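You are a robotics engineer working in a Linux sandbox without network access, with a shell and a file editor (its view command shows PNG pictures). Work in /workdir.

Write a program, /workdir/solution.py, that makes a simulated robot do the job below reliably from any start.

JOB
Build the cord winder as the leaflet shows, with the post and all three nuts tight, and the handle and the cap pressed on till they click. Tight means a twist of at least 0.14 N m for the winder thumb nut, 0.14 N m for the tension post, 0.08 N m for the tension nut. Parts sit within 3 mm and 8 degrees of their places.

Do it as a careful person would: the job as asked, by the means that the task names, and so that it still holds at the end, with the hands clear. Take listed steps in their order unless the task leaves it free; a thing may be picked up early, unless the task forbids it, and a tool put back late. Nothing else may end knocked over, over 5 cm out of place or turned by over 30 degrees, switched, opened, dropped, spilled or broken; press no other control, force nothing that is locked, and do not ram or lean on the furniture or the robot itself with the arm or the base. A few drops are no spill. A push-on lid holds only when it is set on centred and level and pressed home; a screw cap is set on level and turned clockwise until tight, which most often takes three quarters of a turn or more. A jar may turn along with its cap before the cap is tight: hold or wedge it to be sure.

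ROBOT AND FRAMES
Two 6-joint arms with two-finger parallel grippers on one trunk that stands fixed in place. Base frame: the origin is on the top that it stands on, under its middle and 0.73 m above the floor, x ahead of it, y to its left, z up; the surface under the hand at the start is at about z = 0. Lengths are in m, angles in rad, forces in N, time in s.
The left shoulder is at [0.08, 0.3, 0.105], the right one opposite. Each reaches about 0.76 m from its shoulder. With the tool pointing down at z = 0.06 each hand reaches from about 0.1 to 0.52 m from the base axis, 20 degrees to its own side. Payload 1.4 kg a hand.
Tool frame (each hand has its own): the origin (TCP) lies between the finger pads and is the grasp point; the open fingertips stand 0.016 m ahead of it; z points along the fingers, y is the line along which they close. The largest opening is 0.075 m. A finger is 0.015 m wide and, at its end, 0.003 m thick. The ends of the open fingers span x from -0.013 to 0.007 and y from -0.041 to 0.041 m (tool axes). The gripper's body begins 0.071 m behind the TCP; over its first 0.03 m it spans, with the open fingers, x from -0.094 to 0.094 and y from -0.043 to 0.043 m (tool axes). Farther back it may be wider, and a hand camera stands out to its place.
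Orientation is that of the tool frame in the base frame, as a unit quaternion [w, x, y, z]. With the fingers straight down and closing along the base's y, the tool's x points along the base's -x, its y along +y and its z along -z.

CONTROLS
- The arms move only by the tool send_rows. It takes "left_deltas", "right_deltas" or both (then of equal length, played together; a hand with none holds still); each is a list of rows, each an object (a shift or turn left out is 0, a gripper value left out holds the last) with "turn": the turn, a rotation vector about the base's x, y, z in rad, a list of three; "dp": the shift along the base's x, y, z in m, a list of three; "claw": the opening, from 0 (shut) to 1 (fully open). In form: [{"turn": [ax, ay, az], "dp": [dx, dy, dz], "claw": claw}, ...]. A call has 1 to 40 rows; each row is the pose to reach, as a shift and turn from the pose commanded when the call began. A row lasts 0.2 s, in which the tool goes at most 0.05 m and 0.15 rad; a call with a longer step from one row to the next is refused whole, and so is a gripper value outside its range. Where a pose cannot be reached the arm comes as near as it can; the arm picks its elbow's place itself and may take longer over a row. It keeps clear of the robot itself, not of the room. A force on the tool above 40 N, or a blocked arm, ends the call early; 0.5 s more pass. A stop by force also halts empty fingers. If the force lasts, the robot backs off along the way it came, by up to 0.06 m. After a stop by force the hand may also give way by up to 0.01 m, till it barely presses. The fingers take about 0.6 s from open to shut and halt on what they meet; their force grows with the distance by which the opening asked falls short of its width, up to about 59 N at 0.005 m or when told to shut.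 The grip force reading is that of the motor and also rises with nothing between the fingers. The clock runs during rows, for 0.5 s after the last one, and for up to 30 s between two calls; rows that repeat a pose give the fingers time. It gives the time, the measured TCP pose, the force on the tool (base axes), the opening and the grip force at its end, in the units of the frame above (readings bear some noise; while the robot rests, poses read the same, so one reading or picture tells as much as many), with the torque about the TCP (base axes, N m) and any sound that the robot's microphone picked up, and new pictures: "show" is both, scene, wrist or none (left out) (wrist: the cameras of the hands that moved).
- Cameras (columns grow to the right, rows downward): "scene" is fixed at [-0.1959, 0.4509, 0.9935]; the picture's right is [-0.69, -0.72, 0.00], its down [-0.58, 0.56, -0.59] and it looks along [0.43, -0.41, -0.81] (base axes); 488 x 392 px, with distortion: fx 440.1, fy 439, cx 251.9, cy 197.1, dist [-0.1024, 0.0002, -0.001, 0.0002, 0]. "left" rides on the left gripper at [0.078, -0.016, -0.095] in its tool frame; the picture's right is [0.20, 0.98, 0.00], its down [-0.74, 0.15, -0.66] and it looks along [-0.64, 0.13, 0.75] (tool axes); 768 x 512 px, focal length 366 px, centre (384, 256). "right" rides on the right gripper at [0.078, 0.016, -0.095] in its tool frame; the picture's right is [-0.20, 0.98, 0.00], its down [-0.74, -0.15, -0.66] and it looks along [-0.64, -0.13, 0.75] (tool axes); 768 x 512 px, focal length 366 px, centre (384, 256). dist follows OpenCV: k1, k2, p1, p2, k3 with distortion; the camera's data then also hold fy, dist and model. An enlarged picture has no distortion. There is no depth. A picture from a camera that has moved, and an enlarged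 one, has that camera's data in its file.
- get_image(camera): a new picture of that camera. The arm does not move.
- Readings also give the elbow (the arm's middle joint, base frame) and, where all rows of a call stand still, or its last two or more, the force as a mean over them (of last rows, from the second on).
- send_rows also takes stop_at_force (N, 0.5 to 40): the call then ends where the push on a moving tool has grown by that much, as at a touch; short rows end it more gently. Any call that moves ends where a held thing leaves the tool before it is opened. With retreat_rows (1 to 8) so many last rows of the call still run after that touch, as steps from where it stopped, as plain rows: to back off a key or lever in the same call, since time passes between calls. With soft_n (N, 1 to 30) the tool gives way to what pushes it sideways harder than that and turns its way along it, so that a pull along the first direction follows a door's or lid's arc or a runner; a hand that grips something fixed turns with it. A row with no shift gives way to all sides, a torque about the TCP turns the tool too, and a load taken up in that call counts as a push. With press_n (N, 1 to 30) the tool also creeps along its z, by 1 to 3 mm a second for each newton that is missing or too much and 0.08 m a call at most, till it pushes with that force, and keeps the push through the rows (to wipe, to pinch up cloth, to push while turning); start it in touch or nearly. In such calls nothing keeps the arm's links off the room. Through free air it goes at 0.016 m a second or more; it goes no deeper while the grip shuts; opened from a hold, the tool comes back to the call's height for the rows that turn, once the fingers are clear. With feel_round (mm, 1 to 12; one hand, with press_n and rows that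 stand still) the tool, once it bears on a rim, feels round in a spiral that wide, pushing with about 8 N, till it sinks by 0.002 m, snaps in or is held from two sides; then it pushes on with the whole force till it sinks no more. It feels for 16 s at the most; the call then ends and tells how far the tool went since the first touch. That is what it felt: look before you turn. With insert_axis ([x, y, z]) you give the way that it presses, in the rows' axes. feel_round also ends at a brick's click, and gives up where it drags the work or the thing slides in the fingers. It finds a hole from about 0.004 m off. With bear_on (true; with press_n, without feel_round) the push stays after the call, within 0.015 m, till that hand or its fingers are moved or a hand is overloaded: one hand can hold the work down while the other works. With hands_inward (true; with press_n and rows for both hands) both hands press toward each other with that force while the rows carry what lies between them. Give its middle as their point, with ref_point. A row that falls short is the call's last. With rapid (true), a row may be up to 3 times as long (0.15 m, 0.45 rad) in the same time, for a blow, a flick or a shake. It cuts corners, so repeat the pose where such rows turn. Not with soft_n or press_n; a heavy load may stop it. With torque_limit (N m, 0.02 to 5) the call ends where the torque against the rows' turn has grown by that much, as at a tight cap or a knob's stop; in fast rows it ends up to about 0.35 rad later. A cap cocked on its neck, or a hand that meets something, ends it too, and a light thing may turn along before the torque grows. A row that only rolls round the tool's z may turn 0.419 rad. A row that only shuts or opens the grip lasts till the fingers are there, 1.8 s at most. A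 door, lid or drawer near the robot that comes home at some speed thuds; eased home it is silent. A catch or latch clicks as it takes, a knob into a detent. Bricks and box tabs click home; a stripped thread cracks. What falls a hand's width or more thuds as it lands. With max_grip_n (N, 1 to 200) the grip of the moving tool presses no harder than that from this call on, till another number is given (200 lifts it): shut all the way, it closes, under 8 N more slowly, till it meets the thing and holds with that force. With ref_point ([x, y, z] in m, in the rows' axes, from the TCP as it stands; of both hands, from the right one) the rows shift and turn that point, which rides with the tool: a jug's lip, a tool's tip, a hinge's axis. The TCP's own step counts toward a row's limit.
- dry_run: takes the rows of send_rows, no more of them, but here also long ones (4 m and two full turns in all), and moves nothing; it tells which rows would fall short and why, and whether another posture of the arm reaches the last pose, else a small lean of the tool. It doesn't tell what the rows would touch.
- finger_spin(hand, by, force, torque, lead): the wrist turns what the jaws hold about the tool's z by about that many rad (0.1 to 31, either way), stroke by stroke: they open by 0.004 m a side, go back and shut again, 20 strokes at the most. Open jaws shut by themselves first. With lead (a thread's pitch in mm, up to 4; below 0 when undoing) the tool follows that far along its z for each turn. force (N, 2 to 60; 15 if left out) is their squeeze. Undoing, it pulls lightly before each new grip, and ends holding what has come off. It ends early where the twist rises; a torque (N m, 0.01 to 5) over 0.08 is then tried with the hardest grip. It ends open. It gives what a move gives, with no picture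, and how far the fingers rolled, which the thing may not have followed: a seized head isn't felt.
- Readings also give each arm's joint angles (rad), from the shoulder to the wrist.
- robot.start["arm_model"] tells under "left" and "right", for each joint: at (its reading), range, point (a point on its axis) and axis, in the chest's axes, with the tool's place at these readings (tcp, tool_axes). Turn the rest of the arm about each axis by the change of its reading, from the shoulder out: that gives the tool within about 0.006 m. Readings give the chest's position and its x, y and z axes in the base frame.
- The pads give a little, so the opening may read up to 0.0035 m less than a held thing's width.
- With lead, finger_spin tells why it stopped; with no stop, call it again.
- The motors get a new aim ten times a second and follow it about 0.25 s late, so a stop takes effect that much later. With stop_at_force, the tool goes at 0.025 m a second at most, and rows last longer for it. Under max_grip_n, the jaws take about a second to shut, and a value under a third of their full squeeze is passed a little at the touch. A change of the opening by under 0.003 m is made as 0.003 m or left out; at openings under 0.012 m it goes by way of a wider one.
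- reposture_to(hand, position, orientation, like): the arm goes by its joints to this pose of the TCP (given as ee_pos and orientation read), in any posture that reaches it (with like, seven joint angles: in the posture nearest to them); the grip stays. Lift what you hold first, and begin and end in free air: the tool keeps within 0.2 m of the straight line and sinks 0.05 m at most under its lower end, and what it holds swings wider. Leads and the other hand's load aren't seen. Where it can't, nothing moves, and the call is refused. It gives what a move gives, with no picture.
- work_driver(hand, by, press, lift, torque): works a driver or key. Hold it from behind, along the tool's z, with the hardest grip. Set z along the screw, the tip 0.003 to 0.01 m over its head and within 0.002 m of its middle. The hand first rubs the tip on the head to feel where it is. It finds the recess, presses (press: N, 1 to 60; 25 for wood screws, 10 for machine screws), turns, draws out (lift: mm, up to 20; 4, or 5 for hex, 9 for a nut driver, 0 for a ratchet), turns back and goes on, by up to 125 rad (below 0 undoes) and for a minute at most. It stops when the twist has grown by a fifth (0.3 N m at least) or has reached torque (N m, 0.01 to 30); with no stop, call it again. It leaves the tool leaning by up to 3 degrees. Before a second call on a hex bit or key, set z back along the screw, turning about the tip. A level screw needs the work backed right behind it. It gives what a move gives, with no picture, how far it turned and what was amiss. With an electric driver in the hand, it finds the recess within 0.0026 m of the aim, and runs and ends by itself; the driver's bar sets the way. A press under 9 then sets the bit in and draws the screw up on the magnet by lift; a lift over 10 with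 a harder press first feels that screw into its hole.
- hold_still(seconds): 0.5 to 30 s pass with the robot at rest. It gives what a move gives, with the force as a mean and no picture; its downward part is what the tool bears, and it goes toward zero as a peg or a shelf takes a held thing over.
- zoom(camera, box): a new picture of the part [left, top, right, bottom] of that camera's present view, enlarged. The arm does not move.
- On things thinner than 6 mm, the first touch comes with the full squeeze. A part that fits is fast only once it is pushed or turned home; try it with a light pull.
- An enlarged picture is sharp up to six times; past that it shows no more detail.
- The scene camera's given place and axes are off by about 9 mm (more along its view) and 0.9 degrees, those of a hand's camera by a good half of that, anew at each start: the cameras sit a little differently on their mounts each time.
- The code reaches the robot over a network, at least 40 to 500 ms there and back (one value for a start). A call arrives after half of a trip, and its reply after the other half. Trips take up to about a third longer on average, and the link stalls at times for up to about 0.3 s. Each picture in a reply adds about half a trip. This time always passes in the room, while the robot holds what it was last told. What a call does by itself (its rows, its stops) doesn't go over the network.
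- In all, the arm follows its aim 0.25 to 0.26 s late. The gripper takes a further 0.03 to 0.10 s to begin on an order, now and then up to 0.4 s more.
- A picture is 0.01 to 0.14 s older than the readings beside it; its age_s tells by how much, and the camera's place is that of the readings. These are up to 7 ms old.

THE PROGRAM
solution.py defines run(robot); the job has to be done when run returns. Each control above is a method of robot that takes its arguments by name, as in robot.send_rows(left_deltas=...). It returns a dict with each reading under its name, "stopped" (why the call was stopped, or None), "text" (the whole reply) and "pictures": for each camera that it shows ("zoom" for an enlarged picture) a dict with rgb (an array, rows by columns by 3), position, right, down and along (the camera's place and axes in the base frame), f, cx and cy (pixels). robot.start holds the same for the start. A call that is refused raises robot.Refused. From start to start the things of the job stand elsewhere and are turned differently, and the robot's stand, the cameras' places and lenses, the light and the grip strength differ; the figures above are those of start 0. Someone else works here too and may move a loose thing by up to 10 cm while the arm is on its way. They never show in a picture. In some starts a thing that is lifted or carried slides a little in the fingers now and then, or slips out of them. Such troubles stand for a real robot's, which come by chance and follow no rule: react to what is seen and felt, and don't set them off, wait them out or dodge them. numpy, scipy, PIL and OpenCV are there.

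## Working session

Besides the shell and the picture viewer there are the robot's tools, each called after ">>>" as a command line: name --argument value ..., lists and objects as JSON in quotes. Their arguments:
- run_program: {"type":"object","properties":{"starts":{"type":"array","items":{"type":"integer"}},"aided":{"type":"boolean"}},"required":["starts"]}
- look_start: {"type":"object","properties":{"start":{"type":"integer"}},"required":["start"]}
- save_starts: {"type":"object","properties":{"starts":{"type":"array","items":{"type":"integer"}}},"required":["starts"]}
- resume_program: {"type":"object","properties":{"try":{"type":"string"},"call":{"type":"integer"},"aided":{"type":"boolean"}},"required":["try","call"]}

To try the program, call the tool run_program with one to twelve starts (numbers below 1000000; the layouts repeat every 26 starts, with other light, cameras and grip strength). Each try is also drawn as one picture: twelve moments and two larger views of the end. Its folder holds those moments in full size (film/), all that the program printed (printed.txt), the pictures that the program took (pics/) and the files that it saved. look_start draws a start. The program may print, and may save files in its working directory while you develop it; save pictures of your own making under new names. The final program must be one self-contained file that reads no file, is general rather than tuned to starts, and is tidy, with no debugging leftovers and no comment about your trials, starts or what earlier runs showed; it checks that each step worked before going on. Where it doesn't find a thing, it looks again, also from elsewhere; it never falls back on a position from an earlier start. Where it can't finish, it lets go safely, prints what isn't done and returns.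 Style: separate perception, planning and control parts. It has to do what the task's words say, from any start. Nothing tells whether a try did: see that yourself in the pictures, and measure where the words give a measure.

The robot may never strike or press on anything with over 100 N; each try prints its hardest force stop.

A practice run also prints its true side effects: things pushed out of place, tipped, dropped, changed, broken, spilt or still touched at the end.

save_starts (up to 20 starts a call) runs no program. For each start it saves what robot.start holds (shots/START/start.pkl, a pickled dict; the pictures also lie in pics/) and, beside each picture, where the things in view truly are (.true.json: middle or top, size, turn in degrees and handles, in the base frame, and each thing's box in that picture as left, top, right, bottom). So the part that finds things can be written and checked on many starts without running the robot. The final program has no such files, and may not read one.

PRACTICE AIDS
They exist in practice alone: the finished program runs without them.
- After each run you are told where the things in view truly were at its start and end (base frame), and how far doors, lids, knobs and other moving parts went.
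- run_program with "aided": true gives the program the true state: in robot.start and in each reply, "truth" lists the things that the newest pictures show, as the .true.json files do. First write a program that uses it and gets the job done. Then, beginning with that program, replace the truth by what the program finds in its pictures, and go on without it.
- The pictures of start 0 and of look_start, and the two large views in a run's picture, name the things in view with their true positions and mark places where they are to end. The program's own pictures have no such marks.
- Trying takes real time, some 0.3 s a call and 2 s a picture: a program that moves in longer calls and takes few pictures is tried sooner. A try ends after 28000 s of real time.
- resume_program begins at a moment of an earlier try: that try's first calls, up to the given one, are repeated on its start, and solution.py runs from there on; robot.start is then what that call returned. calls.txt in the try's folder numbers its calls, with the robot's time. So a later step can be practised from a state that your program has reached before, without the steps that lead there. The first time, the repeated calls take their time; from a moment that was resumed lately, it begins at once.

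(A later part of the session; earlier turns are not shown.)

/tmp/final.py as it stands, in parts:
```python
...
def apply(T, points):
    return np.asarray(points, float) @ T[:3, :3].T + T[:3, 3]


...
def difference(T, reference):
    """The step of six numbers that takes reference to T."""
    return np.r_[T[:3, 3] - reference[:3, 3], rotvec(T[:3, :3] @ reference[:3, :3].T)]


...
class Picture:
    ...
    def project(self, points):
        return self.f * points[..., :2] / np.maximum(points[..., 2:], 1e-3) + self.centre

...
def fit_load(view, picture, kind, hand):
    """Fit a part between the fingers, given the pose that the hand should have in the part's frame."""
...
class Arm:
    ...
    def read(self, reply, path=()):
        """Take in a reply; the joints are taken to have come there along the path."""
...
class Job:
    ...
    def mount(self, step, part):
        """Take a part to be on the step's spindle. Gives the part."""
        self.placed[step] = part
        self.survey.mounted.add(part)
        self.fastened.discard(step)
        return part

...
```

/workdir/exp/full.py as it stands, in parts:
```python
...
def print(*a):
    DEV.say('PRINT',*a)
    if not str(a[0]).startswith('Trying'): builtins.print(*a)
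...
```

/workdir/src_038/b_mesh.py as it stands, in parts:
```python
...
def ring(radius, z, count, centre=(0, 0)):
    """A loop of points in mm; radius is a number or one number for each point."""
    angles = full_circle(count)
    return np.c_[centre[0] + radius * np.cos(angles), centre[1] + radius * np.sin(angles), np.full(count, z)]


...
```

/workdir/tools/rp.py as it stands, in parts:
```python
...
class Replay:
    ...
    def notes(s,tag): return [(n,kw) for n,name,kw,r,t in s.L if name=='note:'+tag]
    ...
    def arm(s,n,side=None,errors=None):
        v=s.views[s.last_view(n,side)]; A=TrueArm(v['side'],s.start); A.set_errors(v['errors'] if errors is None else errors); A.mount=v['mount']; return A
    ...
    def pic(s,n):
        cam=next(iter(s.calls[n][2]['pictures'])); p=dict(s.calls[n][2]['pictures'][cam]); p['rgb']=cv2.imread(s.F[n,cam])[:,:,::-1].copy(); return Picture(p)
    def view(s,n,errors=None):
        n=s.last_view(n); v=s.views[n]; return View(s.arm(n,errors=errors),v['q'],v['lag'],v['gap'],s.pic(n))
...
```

```bash
cd /workdir; cat src/i_survey.py; sed -n '/^class Grasp/,/^class Taking/p' src/g_planning.py
```

```text
class Survey:
    """Keeps the things in the room in step with what the cameras show, and searches for missing parts."""

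    POINTS = lattice(np.arange(-0.15, 0.85, 0.03), np.arange(-0.9, 0.8, 0.03), [5 * MM])

    def __init__(self, rig, stand, views):
        self.rig, self.room, self.stand = rig, rig.room, stand
        self.bare = self.tabletop = np.zeros(SEARCH_GRID.shape, bool)
        self.mounted, self.last_known, self.just_gone, self.doubted = set(), {}, set(), None
        self.riddles, self.glimpses = [], []
        for view in views:
            self.chart(Scan(view))
        self.seek_board(views)

    def loose(self, kind=None):
        """The parts that are not on the plate's spindles, or those of one kind."""
        return [thing for thing in self.room.things if thing.kind and kind in (None, thing.kind) and thing not in self.mounted]

    def missing(self):
        known = [thing.kind for thing in self.room.things if thing is not self.doubted]
        return {kind for kind in KIT if known.count(kind) < KIT.count(kind)}

    def surplus(self, kind):
        """How many more parts of a kind are thought to be there than the kit holds."""
        return sum(thing.kind is kind for thing in self.room.things) - KIT.count(kind)

    def weed_out(self, kinds):
        """Forget the loose parts of those kinds of which there are too many; the real ones are then sought anew."""
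        for part in [part for part in self.loose() if part.kind in kinds and self.surplus(part.kind) > 0]:
            DEV.say('  weeded', part.kind.name, part.middle * 1e3)  #DEV
            self.forget(part)

    def forget(self, part):
        self.last_known[part.kind] = part.middle
        self.just_gone.add(part.kind)
        self.mounted.discard(part)
        if part in self.room.things:
            self.room.things.remove(part)

    def lost_near(self, kind, point):
        """Whether a part of a kind is missing that was last known to be over a point."""
        return kind in self.missing() and kind in self.last_known and np.linalg.norm((self.last_known[kind] - point)[:2]) < 15 * MM

    def seek_board(self, views):
        place = None if self.room.of_shape(BOARD) else find_board(views)
        if place is not None:
            self.room.put(BOARD, place)
            self.rig.calibration.guess(BOARD, place)

    def chart(self, scan):
        """Note where the table is bare, and from that how far it reaches and where the cones stand."""
        near = SEARCH_GRID.distance_to(scan.view.camera[:3, 3]) < 1.6 * scan.view.camera[2, 3]
        self.bare = self.bare | grown(scan.view.from_above(scan.table.astype(np.float32), SEARCH_GRID) > 0.9, -1) & near
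        if grown(self.bare, -2).any():
            self.tabletop = tabletop_of(self.bare)
            taken = [SEARCH_GRID.distance_to(arm.kinematics.origin) < 0.16 for arm in self.rig.arms.values()]
            taken += [SEARCH_GRID.distance_to(part.middle) < 20 * MM for part in self.loose()]
            self.room.put(CONE, *possible_cones(self.stand, grown(self.bare, 1) | np.any(taken, axis=0), self.tabletop))

    def notice(self, arm, view):
        """Forget the parts that a view shows to be gone, and find those that are missing. Gives the scan."""
        self.seek_board([view])
        self.rig.sight_marks(view)
        scan = Scan(view)
        self.chart(scan)
        for part in self.loose():
            if scan.lacks(part, self.rig.room_of(arm).without(part).things):
                DEV.say('  gone', part.kind.name, part.middle * 1e3)  #DEV
                self.forget(part)
        if self.missing():
            scan.compare(self.rig.room_of(arm).things, self.tabletop)
        blobs = blobs_of(scan.strange)
        while blobs and self.missing():
            blob = blobs.pop(0) & scan.strange
            part = self.identify(arm, scan, blob)
            if part:
                self.admit(part)
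                scan.explain(part)
                blobs[:0] = blobs_of(grown(grown(blob & scan.strange, -2), 2))
        return scan

    def identify(self, arm, scan, blob):
        """The part that a patch of a view shows, or None; a patch that may be a missing part is kept as a riddle."""
        view, leads = scan.view, scan.leads(blob)
        wanted = {kind: point for kind, point in leads.items() if kind in self.missing() and self.may_hold_part(point[None])[0]}
        if not wanted:
            return None
        point = np.mean(list(leads.values()), axis=0)
        direction = unit(view.camera[:3, 3] - point)
        if scan.distance(point) < 0.5 and direction[2] > 0.45:
            radius = max(np.linalg.norm(at - point) + 1.3 * kind.mesh.size for kind, at in leads.items()) + 10 * MM
            picture = arm.enlarged(view, point, radius)
            whole = not (grown(blob, 3) & scan.hand).any() and view.picture.contains(view.pixels(point), 30)
            for guesses, choice in [(resting_guesses, leads), (leaning_guesses, wanted)][:1 + whole]:
                for part, support in likely_parts(view, picture, choice, self.room.things, guesses):
                    DEV.found(scan, part, guesses, self.is_new(part))  #DEV
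                    likely = scan.bears_out(part, support) or support > 0.55 and self.recurs(part, scan)
                    if likely and self.is_new(part) and (part.kind in wanted or support > 0.42):
                        return part
        DEV.say('  riddle', point * 1e3, [k.name.split()[-1] for k in wanted], int(blob.sum() / (scan.scale(point) * MM) ** 2))  #DEV
        self.riddles.append((point, set(wanted), direction))
        return None

    def recurs(self, part, scan):
        """Note a part that fits a picture but not its surroundings. Tells whether it was seen so from elsewhere."""
        if not scan.has_colour(part, self.room.things):
            return False
        direction = unit(scan.view.camera[:3, 3] - part.middle)
        self.glimpses.append((part, direction))
        return any(other.kind is part.kind and np.linalg.norm(other.middle - part.middle) < 5 * MM
                   and abs(other.pose[:3, 2] @ part.pose[:3, 2]) > 0.97 and angle_between(way, direction) > 15 * DEG
                   for other, way in self.glimpses)

    def is_new(self, part):
        """Whether a part is neither known already nor stuck in something else."""
        others = Room(thing for thing in self.room.things if thing.kind or thing.mesh in (TRUNK_FOOT, SHOULDER))
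        known = any(np.linalg.norm(other.middle - part.middle) < 0.9 * part.mesh.size for other in self.loose(part.kind))
        return not known and not others.fills(part)

    def admit(self, part):
        """Take in a part that has been found; smaller ones that would be stuck in it were mistaken."""
        for other in self.loose():
            if other.mesh.size < part.mesh.size and Room([part]).fills(other):
                self.forget(other)
        self.room.things.append(part)

    def may_hold_part(self, points):
        """Which of the points lie on the open table and within reach."""
        reach = np.min([np.linalg.norm(points - arm.kinematics.origin, axis=1) for arm in self.rig.arms.values()], 0)
        tall = Room(self.room.of_shape(SHOULDER, TRUNK_FOOT, LEAFLET, BEHIND_LEAFLET))
        return (reach < 0.8) & (tall.gaps(points, 0.0, MM) > 0) & grown(self.tabletop, 20)[SEARCH_GRID.index(points)]

    def outlooks(self, arm):
        """High postures over the table, and how well each of them shows each of the survey's points."""
        q = self.rig.postures[arm.side][:3000]
        hands = arm.model.hand(q)[:, :3, 3]
        q = q[self.tabletop[SEARCH_GRID.index(hands)] & (hands[:, 2] > 0.11)]
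        shown = [np.clip(sharpness(self.rig.last_view[arm.side], batch, self.POINTS) * 4 - 2.7, 0, 1).astype(np.float16)
                 for batch in np.array_split(q, 30)]
        return q, np.vstack(shown)

    def interest(self, near):
        """How likely a missing part is at each of the survey's points."""
        cells = SEARCH_GRID.index(self.POINTS)
        likely = np.where(self.tabletop[cells], np.where(grown(self.bare, -1)[cells], 0.15, 1.0), 0.3)
        if near is not None:
            likely = 0.01 * likely + 2 * np.exp(-(np.linalg.norm((self.POINTS - near)[:, :2], axis=1) / 0.11) ** 2)
        return self.may_hold_part(self.POINTS) * likely

    def look_about(self, outlooks, interest):
        """Take the view that shows most of what is of interest, and lose interest in what it showed."""
        gains = {arm: shown.astype(np.float32) @ interest * (1.3 if arm is self.rig.working else 1) for arm, (_, shown) in outlooks.items()}
        for arm in sorted(gains, key=lambda arm: -gains[arm].max(initial=0)):
            q, shown = outlooks[arm]
            route = first_reachable(self.rig.body(arm, Rig.NARROW), arm.q, q[np.argsort(-gains[arm])[:400]])
            if route:
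                self.rig.use(arm)
                arm.move(route, claw=Rig.NARROW)
                scan = self.notice(arm, self.rig.look(arm))
                plain = scan.view.from_above(np.float32(~scan.hidden(self.rig.room_of(arm).things)), SEARCH_GRID)
                interest *= 1 - shown[np.abs(q - route[-1]).sum(1).argmin()] * (0.3 + 0.6 * plain[SEARCH_GRID.index(self.POINTS)])
                return

    def solve_riddle(self, kinds, visited):
        """Look closely at the patch that was most often taken for one of the kinds. Tells whether there was one."""
        def beside(point, riddles):
            return [riddle for riddle in riddles if np.linalg.norm((riddle[0] - point)[:2]) < 25 * MM]

        riddles = [riddle for riddle in self.riddles if riddle[1] & kinds and len(beside(riddle[0], visited)) < 2
                   and not any(part.kind in riddle[1] and np.linalg.norm(part.middle - riddle[0]) < part.mesh.size for part in self.loose())]
        if not riddles:
            return False
        point = max(riddles, key=lambda riddle: min(len(beside(riddle[0], riddles)), 4) - 5 * len(beside(riddle[0], visited)))[0]
        self.riddles = [riddle for riddle in self.riddles if np.linalg.norm((riddle[0] - point)[:2]) >= 25 * MM]
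        avoid = [direction for _, _, direction in beside(point, visited)]
        try:
            arm, view = self.rig.look_at(point, 45 * MM, avoid)
        except OutOfSight:
            return False
        visited.append((point, kinds, unit(view.camera[:3, 3] - point)))
        self.notice(arm, view)
        return True

    def search(self, kinds, near=None, views=30):
        """Look about till none of the kinds is missing, beginning near a point if one is given."""
        outlooks = {arm: self.outlooks(arm) for arm in self.rig.arms.values()}
        interest, visited = self.interest(near), []
        for count in range(views):
            wanted = set(kinds) & self.missing()
            if not wanted:
                break
            DEV.say(' search', count, [k.name.split()[-1] for k in wanted], 'interest %.1f' % interest.sum())  #DEV
            if count == 15:
                self.weed_out(KIT)
            if count < (6 if near is None else 0) or count % 3 == 2 or not self.solve_riddle(wanted, visited):
                self.look_about(outlooks, interest)

    def track_down(self):
        """Search near where they were for the parts that have lately gone."""
        while self.just_gone:
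            kind = self.just_gone.pop()
            if kind in self.missing():
                self.search([kind], self.last_known[kind], 9)

    def question(self, part):
        """Search for one more part of the same kind; if there is one, the first was mistaken."""
        self.doubted = part
        try:
            self.search([part.kind], views=14)
        finally:
            self.doubted = None
        if self.surplus(part.kind) > 0:
            self.forget(part)

    def inspect(self, part):
        """Look closely at a loose part to learn just how it lies. Tells whether it is there."""
        kind, poll, avoid = part.kind, Poll(part.kind), []
        for _ in range(4):
            lying = kind.blind and abs(part.pose[2, 2]) < 0.5
            try:
                arm, view = self.rig.look_at(part.middle, part.mesh.size, avoid, part.pose[:3, 2] if lying else None)
            except OutOfSight:
                break
            avoid.append(unit(view.camera[:3, 3] - part.middle))
            self.notice(arm, view)
            if part not in self.room.things:
                return False
            picture, others = arm.enlarged(view, part.middle, part.mesh.size + 16 * MM), self.room.without(part).things
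            fits = search_part(view, picture, kind, part.middle, 16 * MM, others)
            if not fits or fits[0].support < 0.45 or at_rest(view, kind, view.camera @ fits[0].pose, others) is None:
                fits += search_part(view, picture, kind, part.middle, 12 * MM, others, leaning_guesses)
            fits = sorted((fit for fit in fits if fit.visible > 0.5), key=lambda fit: -fit.evidence)
            unsure = fits and kind.blind and abs(bore_contrast(picture, kind, fits[0].pose)[1]) < 0.3
            poll.add(view, fits, 0.1 if unsure else 1.0)
            DEV.inspected(view, part, fits, poll)  #DEV
            if poll.votes:
                part.pose, lead = poll.result()
                if lead > 0.12:
                    return True
        if sum(weight for _, weight in poll.votes) < 0.15:
            self.forget(part)
        return part in self.room.things
class Grasp:
    """A pose of the hand in a part's frame, and the width of the part between the fingers."""

    PAD, THIN = np.array([0, 0, 10 * MM]), 6 * MM
    ROOM_TO_TAKE, ROOM_TO_LEAVE, OVER_GROUND = (13 * MM, 7 * MM), 6 * MM, 1.5 * MM

    def __init__(self, kind, hand, width, cost=0.0):
        self.kind, self.hand, self.width, self.cost = kind, hand, width, cost

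    @property
    def lean(self):
        """The angle between the fingers and the part's downward axis."""
        return np.pi - tilt_of(self.hand)

    @property
    def span(self):
        """The gap that open fingers need; more than the width where they stand askew to the part."""
        return self.width + 22 * MM * (abs(self.hand[2, 1]) > 0.2)

    @property
    def load(self):
        return placed_spheres(inv(self.hand), self.kind.skin)

    @property
    def key(self):
        """The same for grasps that differ only by a turn that the part allows."""
        rows = self.hand[:3] if self.kind.sides else self.hand[2]
        return (self.width, *np.round(rows * [15, 15, 15, 300]).ravel())

    @classmethod
    def centred(cls, hand):
        """The hand's pose once the fingers have brought the part's axis midway between them."""
        pad = apply(hand, cls.PAD)
        hand = turned(hand, swing_between(hand[:3, 1], hand[:3, 1] * [1, 1, 0]), pad)
        return shifted(hand, -(pad @ hand[:3, 1]) * hand[:3, 1])

    def closed(self, hand=None):
        """The grasp once the fingers have closed from this or another pose."""
        return Grasp(self.kind, self.centred(self.hand if hand is None else hand), self.width, self.cost)


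def closing_directions(part, waist, awkward):
    R = part.pose[:3, :3]
    if part.kind.sides:
        directions = [R @ heading(angle * DEG) for angle in part.kind.sides[waist]]
        return [d for d in directions if abs(d[2]) < 0.5]
    level = np.cross(R[:, 2], EZ)
    if np.linalg.norm(level) > 0.55:
        rolls = [0, 18, -18, 30, -30, 42, -42][:7 if part.kind.waists[waist, 0] < Grasp.THIN / 2 else 3]
        variants = lattice([0, 30, -30], rolls) * DEG if awkward else [(0, 0)]
        return [rot(skew * EZ) @ rot(roll * R[:, 2]) @ unit(sign * level) for sign in (1, -1) for skew, roll in variants]
    directions = [unit(np.cross(R[:, 2], heading(angle))) for angle in full_circle(24)]
    return [d for d in directions if abs(d[2]) < 0.3]


def grasps_of(part, ground=0.0, awkward=False):
    """The ways in which the fingers fit round a part over a ground; awkward ones turn it or hold it off centre."""
    kind, T, grasps = part.kind, part.pose, []
    back, rise = inv(T), T[2, 2]
    asides = np.array([0, 3, -4, 5.5] if awkward and abs(rise) > 0.8 else [0]) * MM
    for waist, (radius, low, high) in enumerate(kind.waists):
        if 2 * radius < Grasp.THIN and not awkward:
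            continue
        heights = [low + 6 * MM] if rise > 0.8 else [high - 6 * MM] if rise < -0.8 else np.linspace(low + 5 * MM, high - 3 * MM, 3)
        if kind.reversible and abs(rise) < 0.8:
            heights = [*heights[::2], *(kind.height - heights[::2])]
        for closing in closing_directions(part, waist, awkward):
            down = -T[:3, 2] * np.sign(rise) if abs(rise) > 0.8 else unit(closing * closing[2] - EZ)
            for lean in LEANS:
                along = rot(closing * lean) @ down
                R = np.c_[np.cross(closing, along), closing, along]
                for height, aside in itertools.product(heights, asides):
                    hand = back @ pose(apply(T, height * EZ) - R @ (Grasp.PAD + aside * EX), R)
                    if rise > 0.6:
                        hand = shifted(hand, max(low - apply(hand, FINGER_TIP)[:, 2].min(), 0) * EZ)
                    lowest = apply(T @ hand, FINGER_TIP)[:, 2].min() - abs(closing[2]) * (radius + 8 * MM)
                    hand = shifted(hand, max(ground + Grasp.OVER_GROUND - lowest, 0) * back[:3, 2])
                    cost = 2.0 * waist + (lean / (50 * DEG)) ** 2 + 6 * abs(closing[2]) + 4 * abs(hand[2, 1])
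                    grasps.append(Grasp(kind, hand, 2 * radius, cost + (aside / (3 * MM)) ** 2))
    return grasps


def room_below(part, grasp, gap, ground):
    """How far open fingers could sink from a grasp before they meet the ground or a ledge of the part."""
    tips = apply(part.pose @ grasp.hand, np.vstack([FINGER_TIP + sign * (gap / 2 + 1.5 * MM) * EY for sign in (1, -1)]))
    depths = [depth for depth in np.arange(0, 6, 0.5) * MM if part.mesh.distance(apply(inv(part.pose), tips - depth * EZ)).min() < 0]
    return min([tips[:, 2].min() - ground, *depths])


class Taking:
```

```bash
cd /workdir; ls /tmp/*.py | head -80 | tr '\n' ' '; cat > /tmp/sp.py <<'E'
exec(open('/workdir/tools/rp.py').read())
import os
out=[]
for run in sorted(glob.glob('/workdir/runs/03[3-8]_*')):
    try: R=Replay(run)
    except Exception as e: print(run,e); continue
    for n,kw in R.notes('load'):
        if n not in R.calls: continue
        p=kw['part']
        name=p[0] if isinstance(p,(tuple,list)) else p
        if 'spring' not in str(name): continue
        tr=[t for t in R.calls[n][2].get('truth',[]) if 'spring' in t['name']]
        if not tr: continue
        out.append((run,n,kw,tr[0]))
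pickle.dump(out,open('/tmp/sp.pkl','wb'))
print(len(out)); print(out[0])
E
python /tmp/sp.py
```

```text
/tmp/a.py /tmp/c190.py /tmp/c190b.py /tmp/c190c.py /tmp/ck.py /tmp/ck2.py /tmp/ck3.py /tmp/cn.py /tmp/cs.py /tmp/d1.py /tmp/d2.py /tmp/d3.py /tmp/d4.py /tmp/d5.py /tmp/d6.py /tmp/d7.py /tmp/d8.py /tmp/d9.py /tmp/e.py /tmp/e1.py /tmp/e2.py /tmp/e3.py /tmp/e4.py /tmp/e5.py /tmp/e6.py /tmp/e7.py /tmp/final.py /tmp/final0.py /tmp/fix1.py /tmp/fix2.py /tmp/fix3.py /tmp/fix4.py /tmp/fix5.py /tmp/fix6.py /tmp/fix7.py /tmp/fix8.py /tmp/fix9.py /tmp/gt.py /tmp/h1.py /tmp/ld.py /tmp/ld2.py /tmp/old.py /tmp/p1.py /tmp/p2.py /tmp/q.py /tmp/rj.py /tmp/rj2.py /tmp/s1.py /tmp/s2.py /tmp/s215.py /tmp/s215b.py /tmp/s225.py /tmp/s231.py /tmp/s231b.py /tmp/s231c.py /tmp/s231d.py /tmp/s231e.py /tmp/s231f.py /tmp/s231g.py /tmp/s243.py /tmp/s245.py /tmp/s245b.py /tmp/s3.py /tmp/s4.py /tmp/s5.py /tmp/s6.py /tmp/sh.py /tmp/short.py /tmp/t.py Traceback (most recent call last):
  File "/tmp/sp.py", line 9, in <module>
    p=kw['part']
      ~~^^^^^^^^
KeyError: 'part'
```

```bash
cd /workdir; cat /tmp/ld.py; echo ----; cat /tmp/ld2.py; grep -n "def note" -A22 exp/full.py
```

```text
import os,re,numpy as np
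np.set_printoptions(suppress=True,precision=1,linewidth=200)
N=0
for run in sorted(os.listdir('/workdir/runs')):
    p='/workdir/runs/'+run+'/log.txt'
    if not run[:3].isdigit() or int(run[:3])<22 or not os.path.exists(p): continue
    first=False
    for l in open(p):
        if ' STEP ' in l: step=l.split('STEP')[1].split(' t ')[0]
        if 'closed gap' in l: first=True
        if ' load sup' in l: load=l
        if ' hover ' in l and first and 'true z' in l:
            first=False; N+=1
            v=np.array(re.findall(r'\[(.*?)\]',load)[0].split(),float); m=re.search(r'true z (\S+) \(est (\S+)\)',l)
            e=float(m[1])-float(m[2])
            if np.linalg.norm(v[:3])>4.2 and 'guide' not in step or 'spring' in step and abs(e)>1.9: print(run,load.split()[0],step,load.split()[3],v,'lean',l.split()[3],'err %.1f'%e)
print(N)
----
exec(open('/workdir/tools/rp.py').read())
import os
orig=fit_closely; rec=[]
def fit_closely(*a): 
    f=orig(*a); rec.append(f); return f
def show(R,n,kw):
    rec.clear(); v=R.view(n,kw['errors']); k=KBN[kw['kind']]; f=fit_load(v,R.pic(n),k,kw['hand'])
    d=lambda f:difference(v.arm.mount@f.pose,inv(kw['hand']))*np.r_[[1e3]*3,[57.3]*3]
    return f is not rec[0],' | '.join('%.2f %s'%(g.support,d(g)[[0,2,4]]) for g in rec)
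for run,n in [('036_start215',913),('025_start100',556),('025_start91',258),('025_start96',493),('026_start111',595),('026_start117',252),('035_start221',285),('036_start225',478),('026_start114',557)]:
    R=Replay(run); kw=dict(R.notes('load'))[n]; print(run,kw['kind'],*show(R,n,kw))
for run in sorted(os.listdir('/workdir/runs')):
    if run[:3] not in('033','034','035','036'): continue
    R=Replay(run)
    for n,kw in R.notes('load'):
        if kw['kind']=='tension spring':
            ch,t=show(R,n,kw)
            if ch or rec[0].support<0.27: print(run,n,ch,t)
11:    def note(tag,v,part=None,fit=None,**kw): DEV.robot.note(tag,view=v.n,errors=v.arm.errors.copy(),kind=part and part.kind.name,pose=part and part.pose,fit=fit and (fit.pose,fit.support,fit.visible),**kw)
12-    def true(arm,kind,near):
13-        c=[th for th in arm.reply.get('truth',[]) if KN.get(th['name']) is kind]
14-        return min(c,key=lambda th:np.linalg.norm(th['centre']-near)) if c else None
15-    def tz(hold):
16-        m=apply(hold.pose,hold.kind.mesh.centre); th=DEV.true(hold.arm,hold.kind,m)
17-        return '' if th is None else 'true z %.0f (est %.1f) tilt %d yaw %d'%(th['centre'][2]*1e3,m[2]*1e3,th['tilt'],th['yaw'])
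18-    def gate(hold,gate,k,e0,e1,droop): DEV.say('  gate %.1f try %d droop %.1f'%(gate*1e3,k,droop*1e3),e0*1e3,e1*1e3,hold.arm.force,DEV.tz(hold))
19-    def hover(hold,seat,planned): DEV.say('  hover lean %.0f gap %.1f'%(hold.grasp.lean/DEG,hold.arm.gap*1e3),difference(seat,planned)*DEV.U6,DEV.tz(hold))
20-    def keyed(hold,flats): DEV.say('  keyed flats %.0f flange %.0f'%(flats/DEG%60,azimuth(hold.pose[:3,0])/DEG%60),DEV.tz(hold),'pinion',[t['yaw']%60 for t in hold.arm.reply.get('truth',[]) if 'pinion' in t['name']])
21-    def stroke(s,hand,end): DEV.say('  stroke tw %.2f lag %.1f dz %.1f gap %.1f'%(s.arm.twist,(s.angle_of(hand,end)-end)/DEG,(s.arm.hand[2,3]-hand[2,3])*1e3,s.arm.gap*1e3),s.arm.force,DEV.tz(s.hold),s.arm.heard)
22-    def twisted(s,hand,a): DEV.say('   twist %.2f at %.1f lag %.1f'%(s.arm.twist,a/DEG,(s.angle_of(hand,a)-a)/DEG),s.arm.force,DEV.tz(s.hold),s.arm.heard)
23-    def found(scan,part,g,new):
24-        f=DEV.fits[part.kind]; ok=scan.bears_out(part,f.support); DEV.say('  found' if ok and new else '  reject',part.kind.name,part.middle*1e3,'tilt %.0f sup %.2f vis %.2f'%(tilt_of(part.pose)/DEG,f.support,f.visible),DEV.share,g.__name__[:4]); DEV.note('found',scan.view,part,f)
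25-    def inspected(v,part,fits,poll):
26-        DEV.say(' inspect',part.kind.name,v.side,part.middle*1e3,' '.join('%.0f/z%.0f/%.2f/%.2f'%(tilt_of(v.camera@f.pose)/DEG,part.kind.bottom(v.camera@f.pose)*1e3,f.support,f.evidence/fits[0].evidence) for f in fits[:5]),'lead %.2f'%poll.result()[1] if poll.votes else 'none'); DEV.note('inspect',v,part,fits[0] if fits else None)
27-    def checked(v,step,fit,miss,shown): DEV.say(' check sup %.2f vis %.2f'%(fit.support,fit.visible),miss*DEV.U6); DEV.note('check',v,Thing(step.kind.mesh,shown,step.kind),fit,step=step.name)
28-    def surveyed(job): DEV.say('surveyed; missing',[k.name for k in job.survey.missing()],len(job.survey.loose()),'cpu %.0f'%time.process_time())
29-    def step(job,step): DEV.say('STEP',step.name,'t %.0f cpu %.0f'%(max(a.reply['clock'] for a in job.rig.arms.values()),time.process_time()))
30-def print(*a):
31-    DEV.say('PRINT',*a)
32-    if not str(a[0]).startswith('Trying'): builtins.print(*a)
33-real_run=run
```

```bash
cd /workdir; cat > /tmp/ld3.py <<'E'
exec(open('/workdir/tools/rp.py').read())
import os
orig=fit_closely; rec=[]
def fit_closely(*a): 
    f=orig(*a); rec.append(f); return f
R=Replay('038_start253'); n=898; kw=dict(R.notes('load'))[n]
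v=R.view(n,kw['errors']); k=SPRING; pic=R.pic(n); f=fit_load(v,pic,k,kw['hand'])
d=lambda f:difference(v.arm.mount@f.pose,inv(kw['hand']))*np.r_[[1e3]*3,[57.3]*3]
tiles=[]
for g in [None]+rec:
    T=inv(v.arm.mount)@inv(kw['hand']) if g is None else g.pose
    if g: print('%.2f'%g.support,d(g))
    im=np.clip(255*(pic.rgb/255.)**0.7,0,255).astype(np.uint8).copy()
    for z in (0,14):
        P=pic.project(apply(T,ring(4.7,z,40)*MM))
        cv2.polylines(im,[P.astype(np.int32)],True,(255,255,0),1)
    tiles.append(im[60:460,200:580])
cv2.imwrite('/tmp/sh.png',np.hstack(tiles)[:,:,::-1])
E
python /tmp/ld3.py; sed -n '/^class Coil/,$p' src/b_mesh.py
```

```text
0.21 [-0.2  0.2  0.3 -0.  -0.1  0. ]
0.24 [ 7.1 -0.   4.1 -0.1  1.3  0.3]
0.34 [ -3.1  -0.    3.6  -0.  -25.    0.1]
class Coil(Mesh):
    """A spring: a tube to the touch, a shining wire to the eye. heights: where each turn begins or ends, in mm."""

    wire, phases = 0.9 * MM, hinged(twist(EZ), full_circle(6))

    def __init__(self, radius, heights):
        super().__init__(tube(radius - 0.4, radius + 0.4, 0, heights[0] + heights[-1], 20))
        self.radius, self.heights, self.pitches = radius, heights, np.array([0.25, 0.12, 0.2]) * MM

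    def hides(self, eye, points):
        return np.zeros(len(points), bool)

    def edge_points(self, eye, count):
        turns = np.linspace(0, len(self.heights) - 1, count)
        points = np.c_[self.radius * np.cos(2 * np.pi * turns), self.radius * np.sin(2 * np.pi * turns),
                       np.interp(turns, np.arange(len(self.heights)), self.heights)] * MM
        return points, unit(np.gradient(points, axis=0)), (4 + 7 * np.linalg.norm(unit(eye)[:2])) * self.size / np.linalg.norm(eye) / count
```

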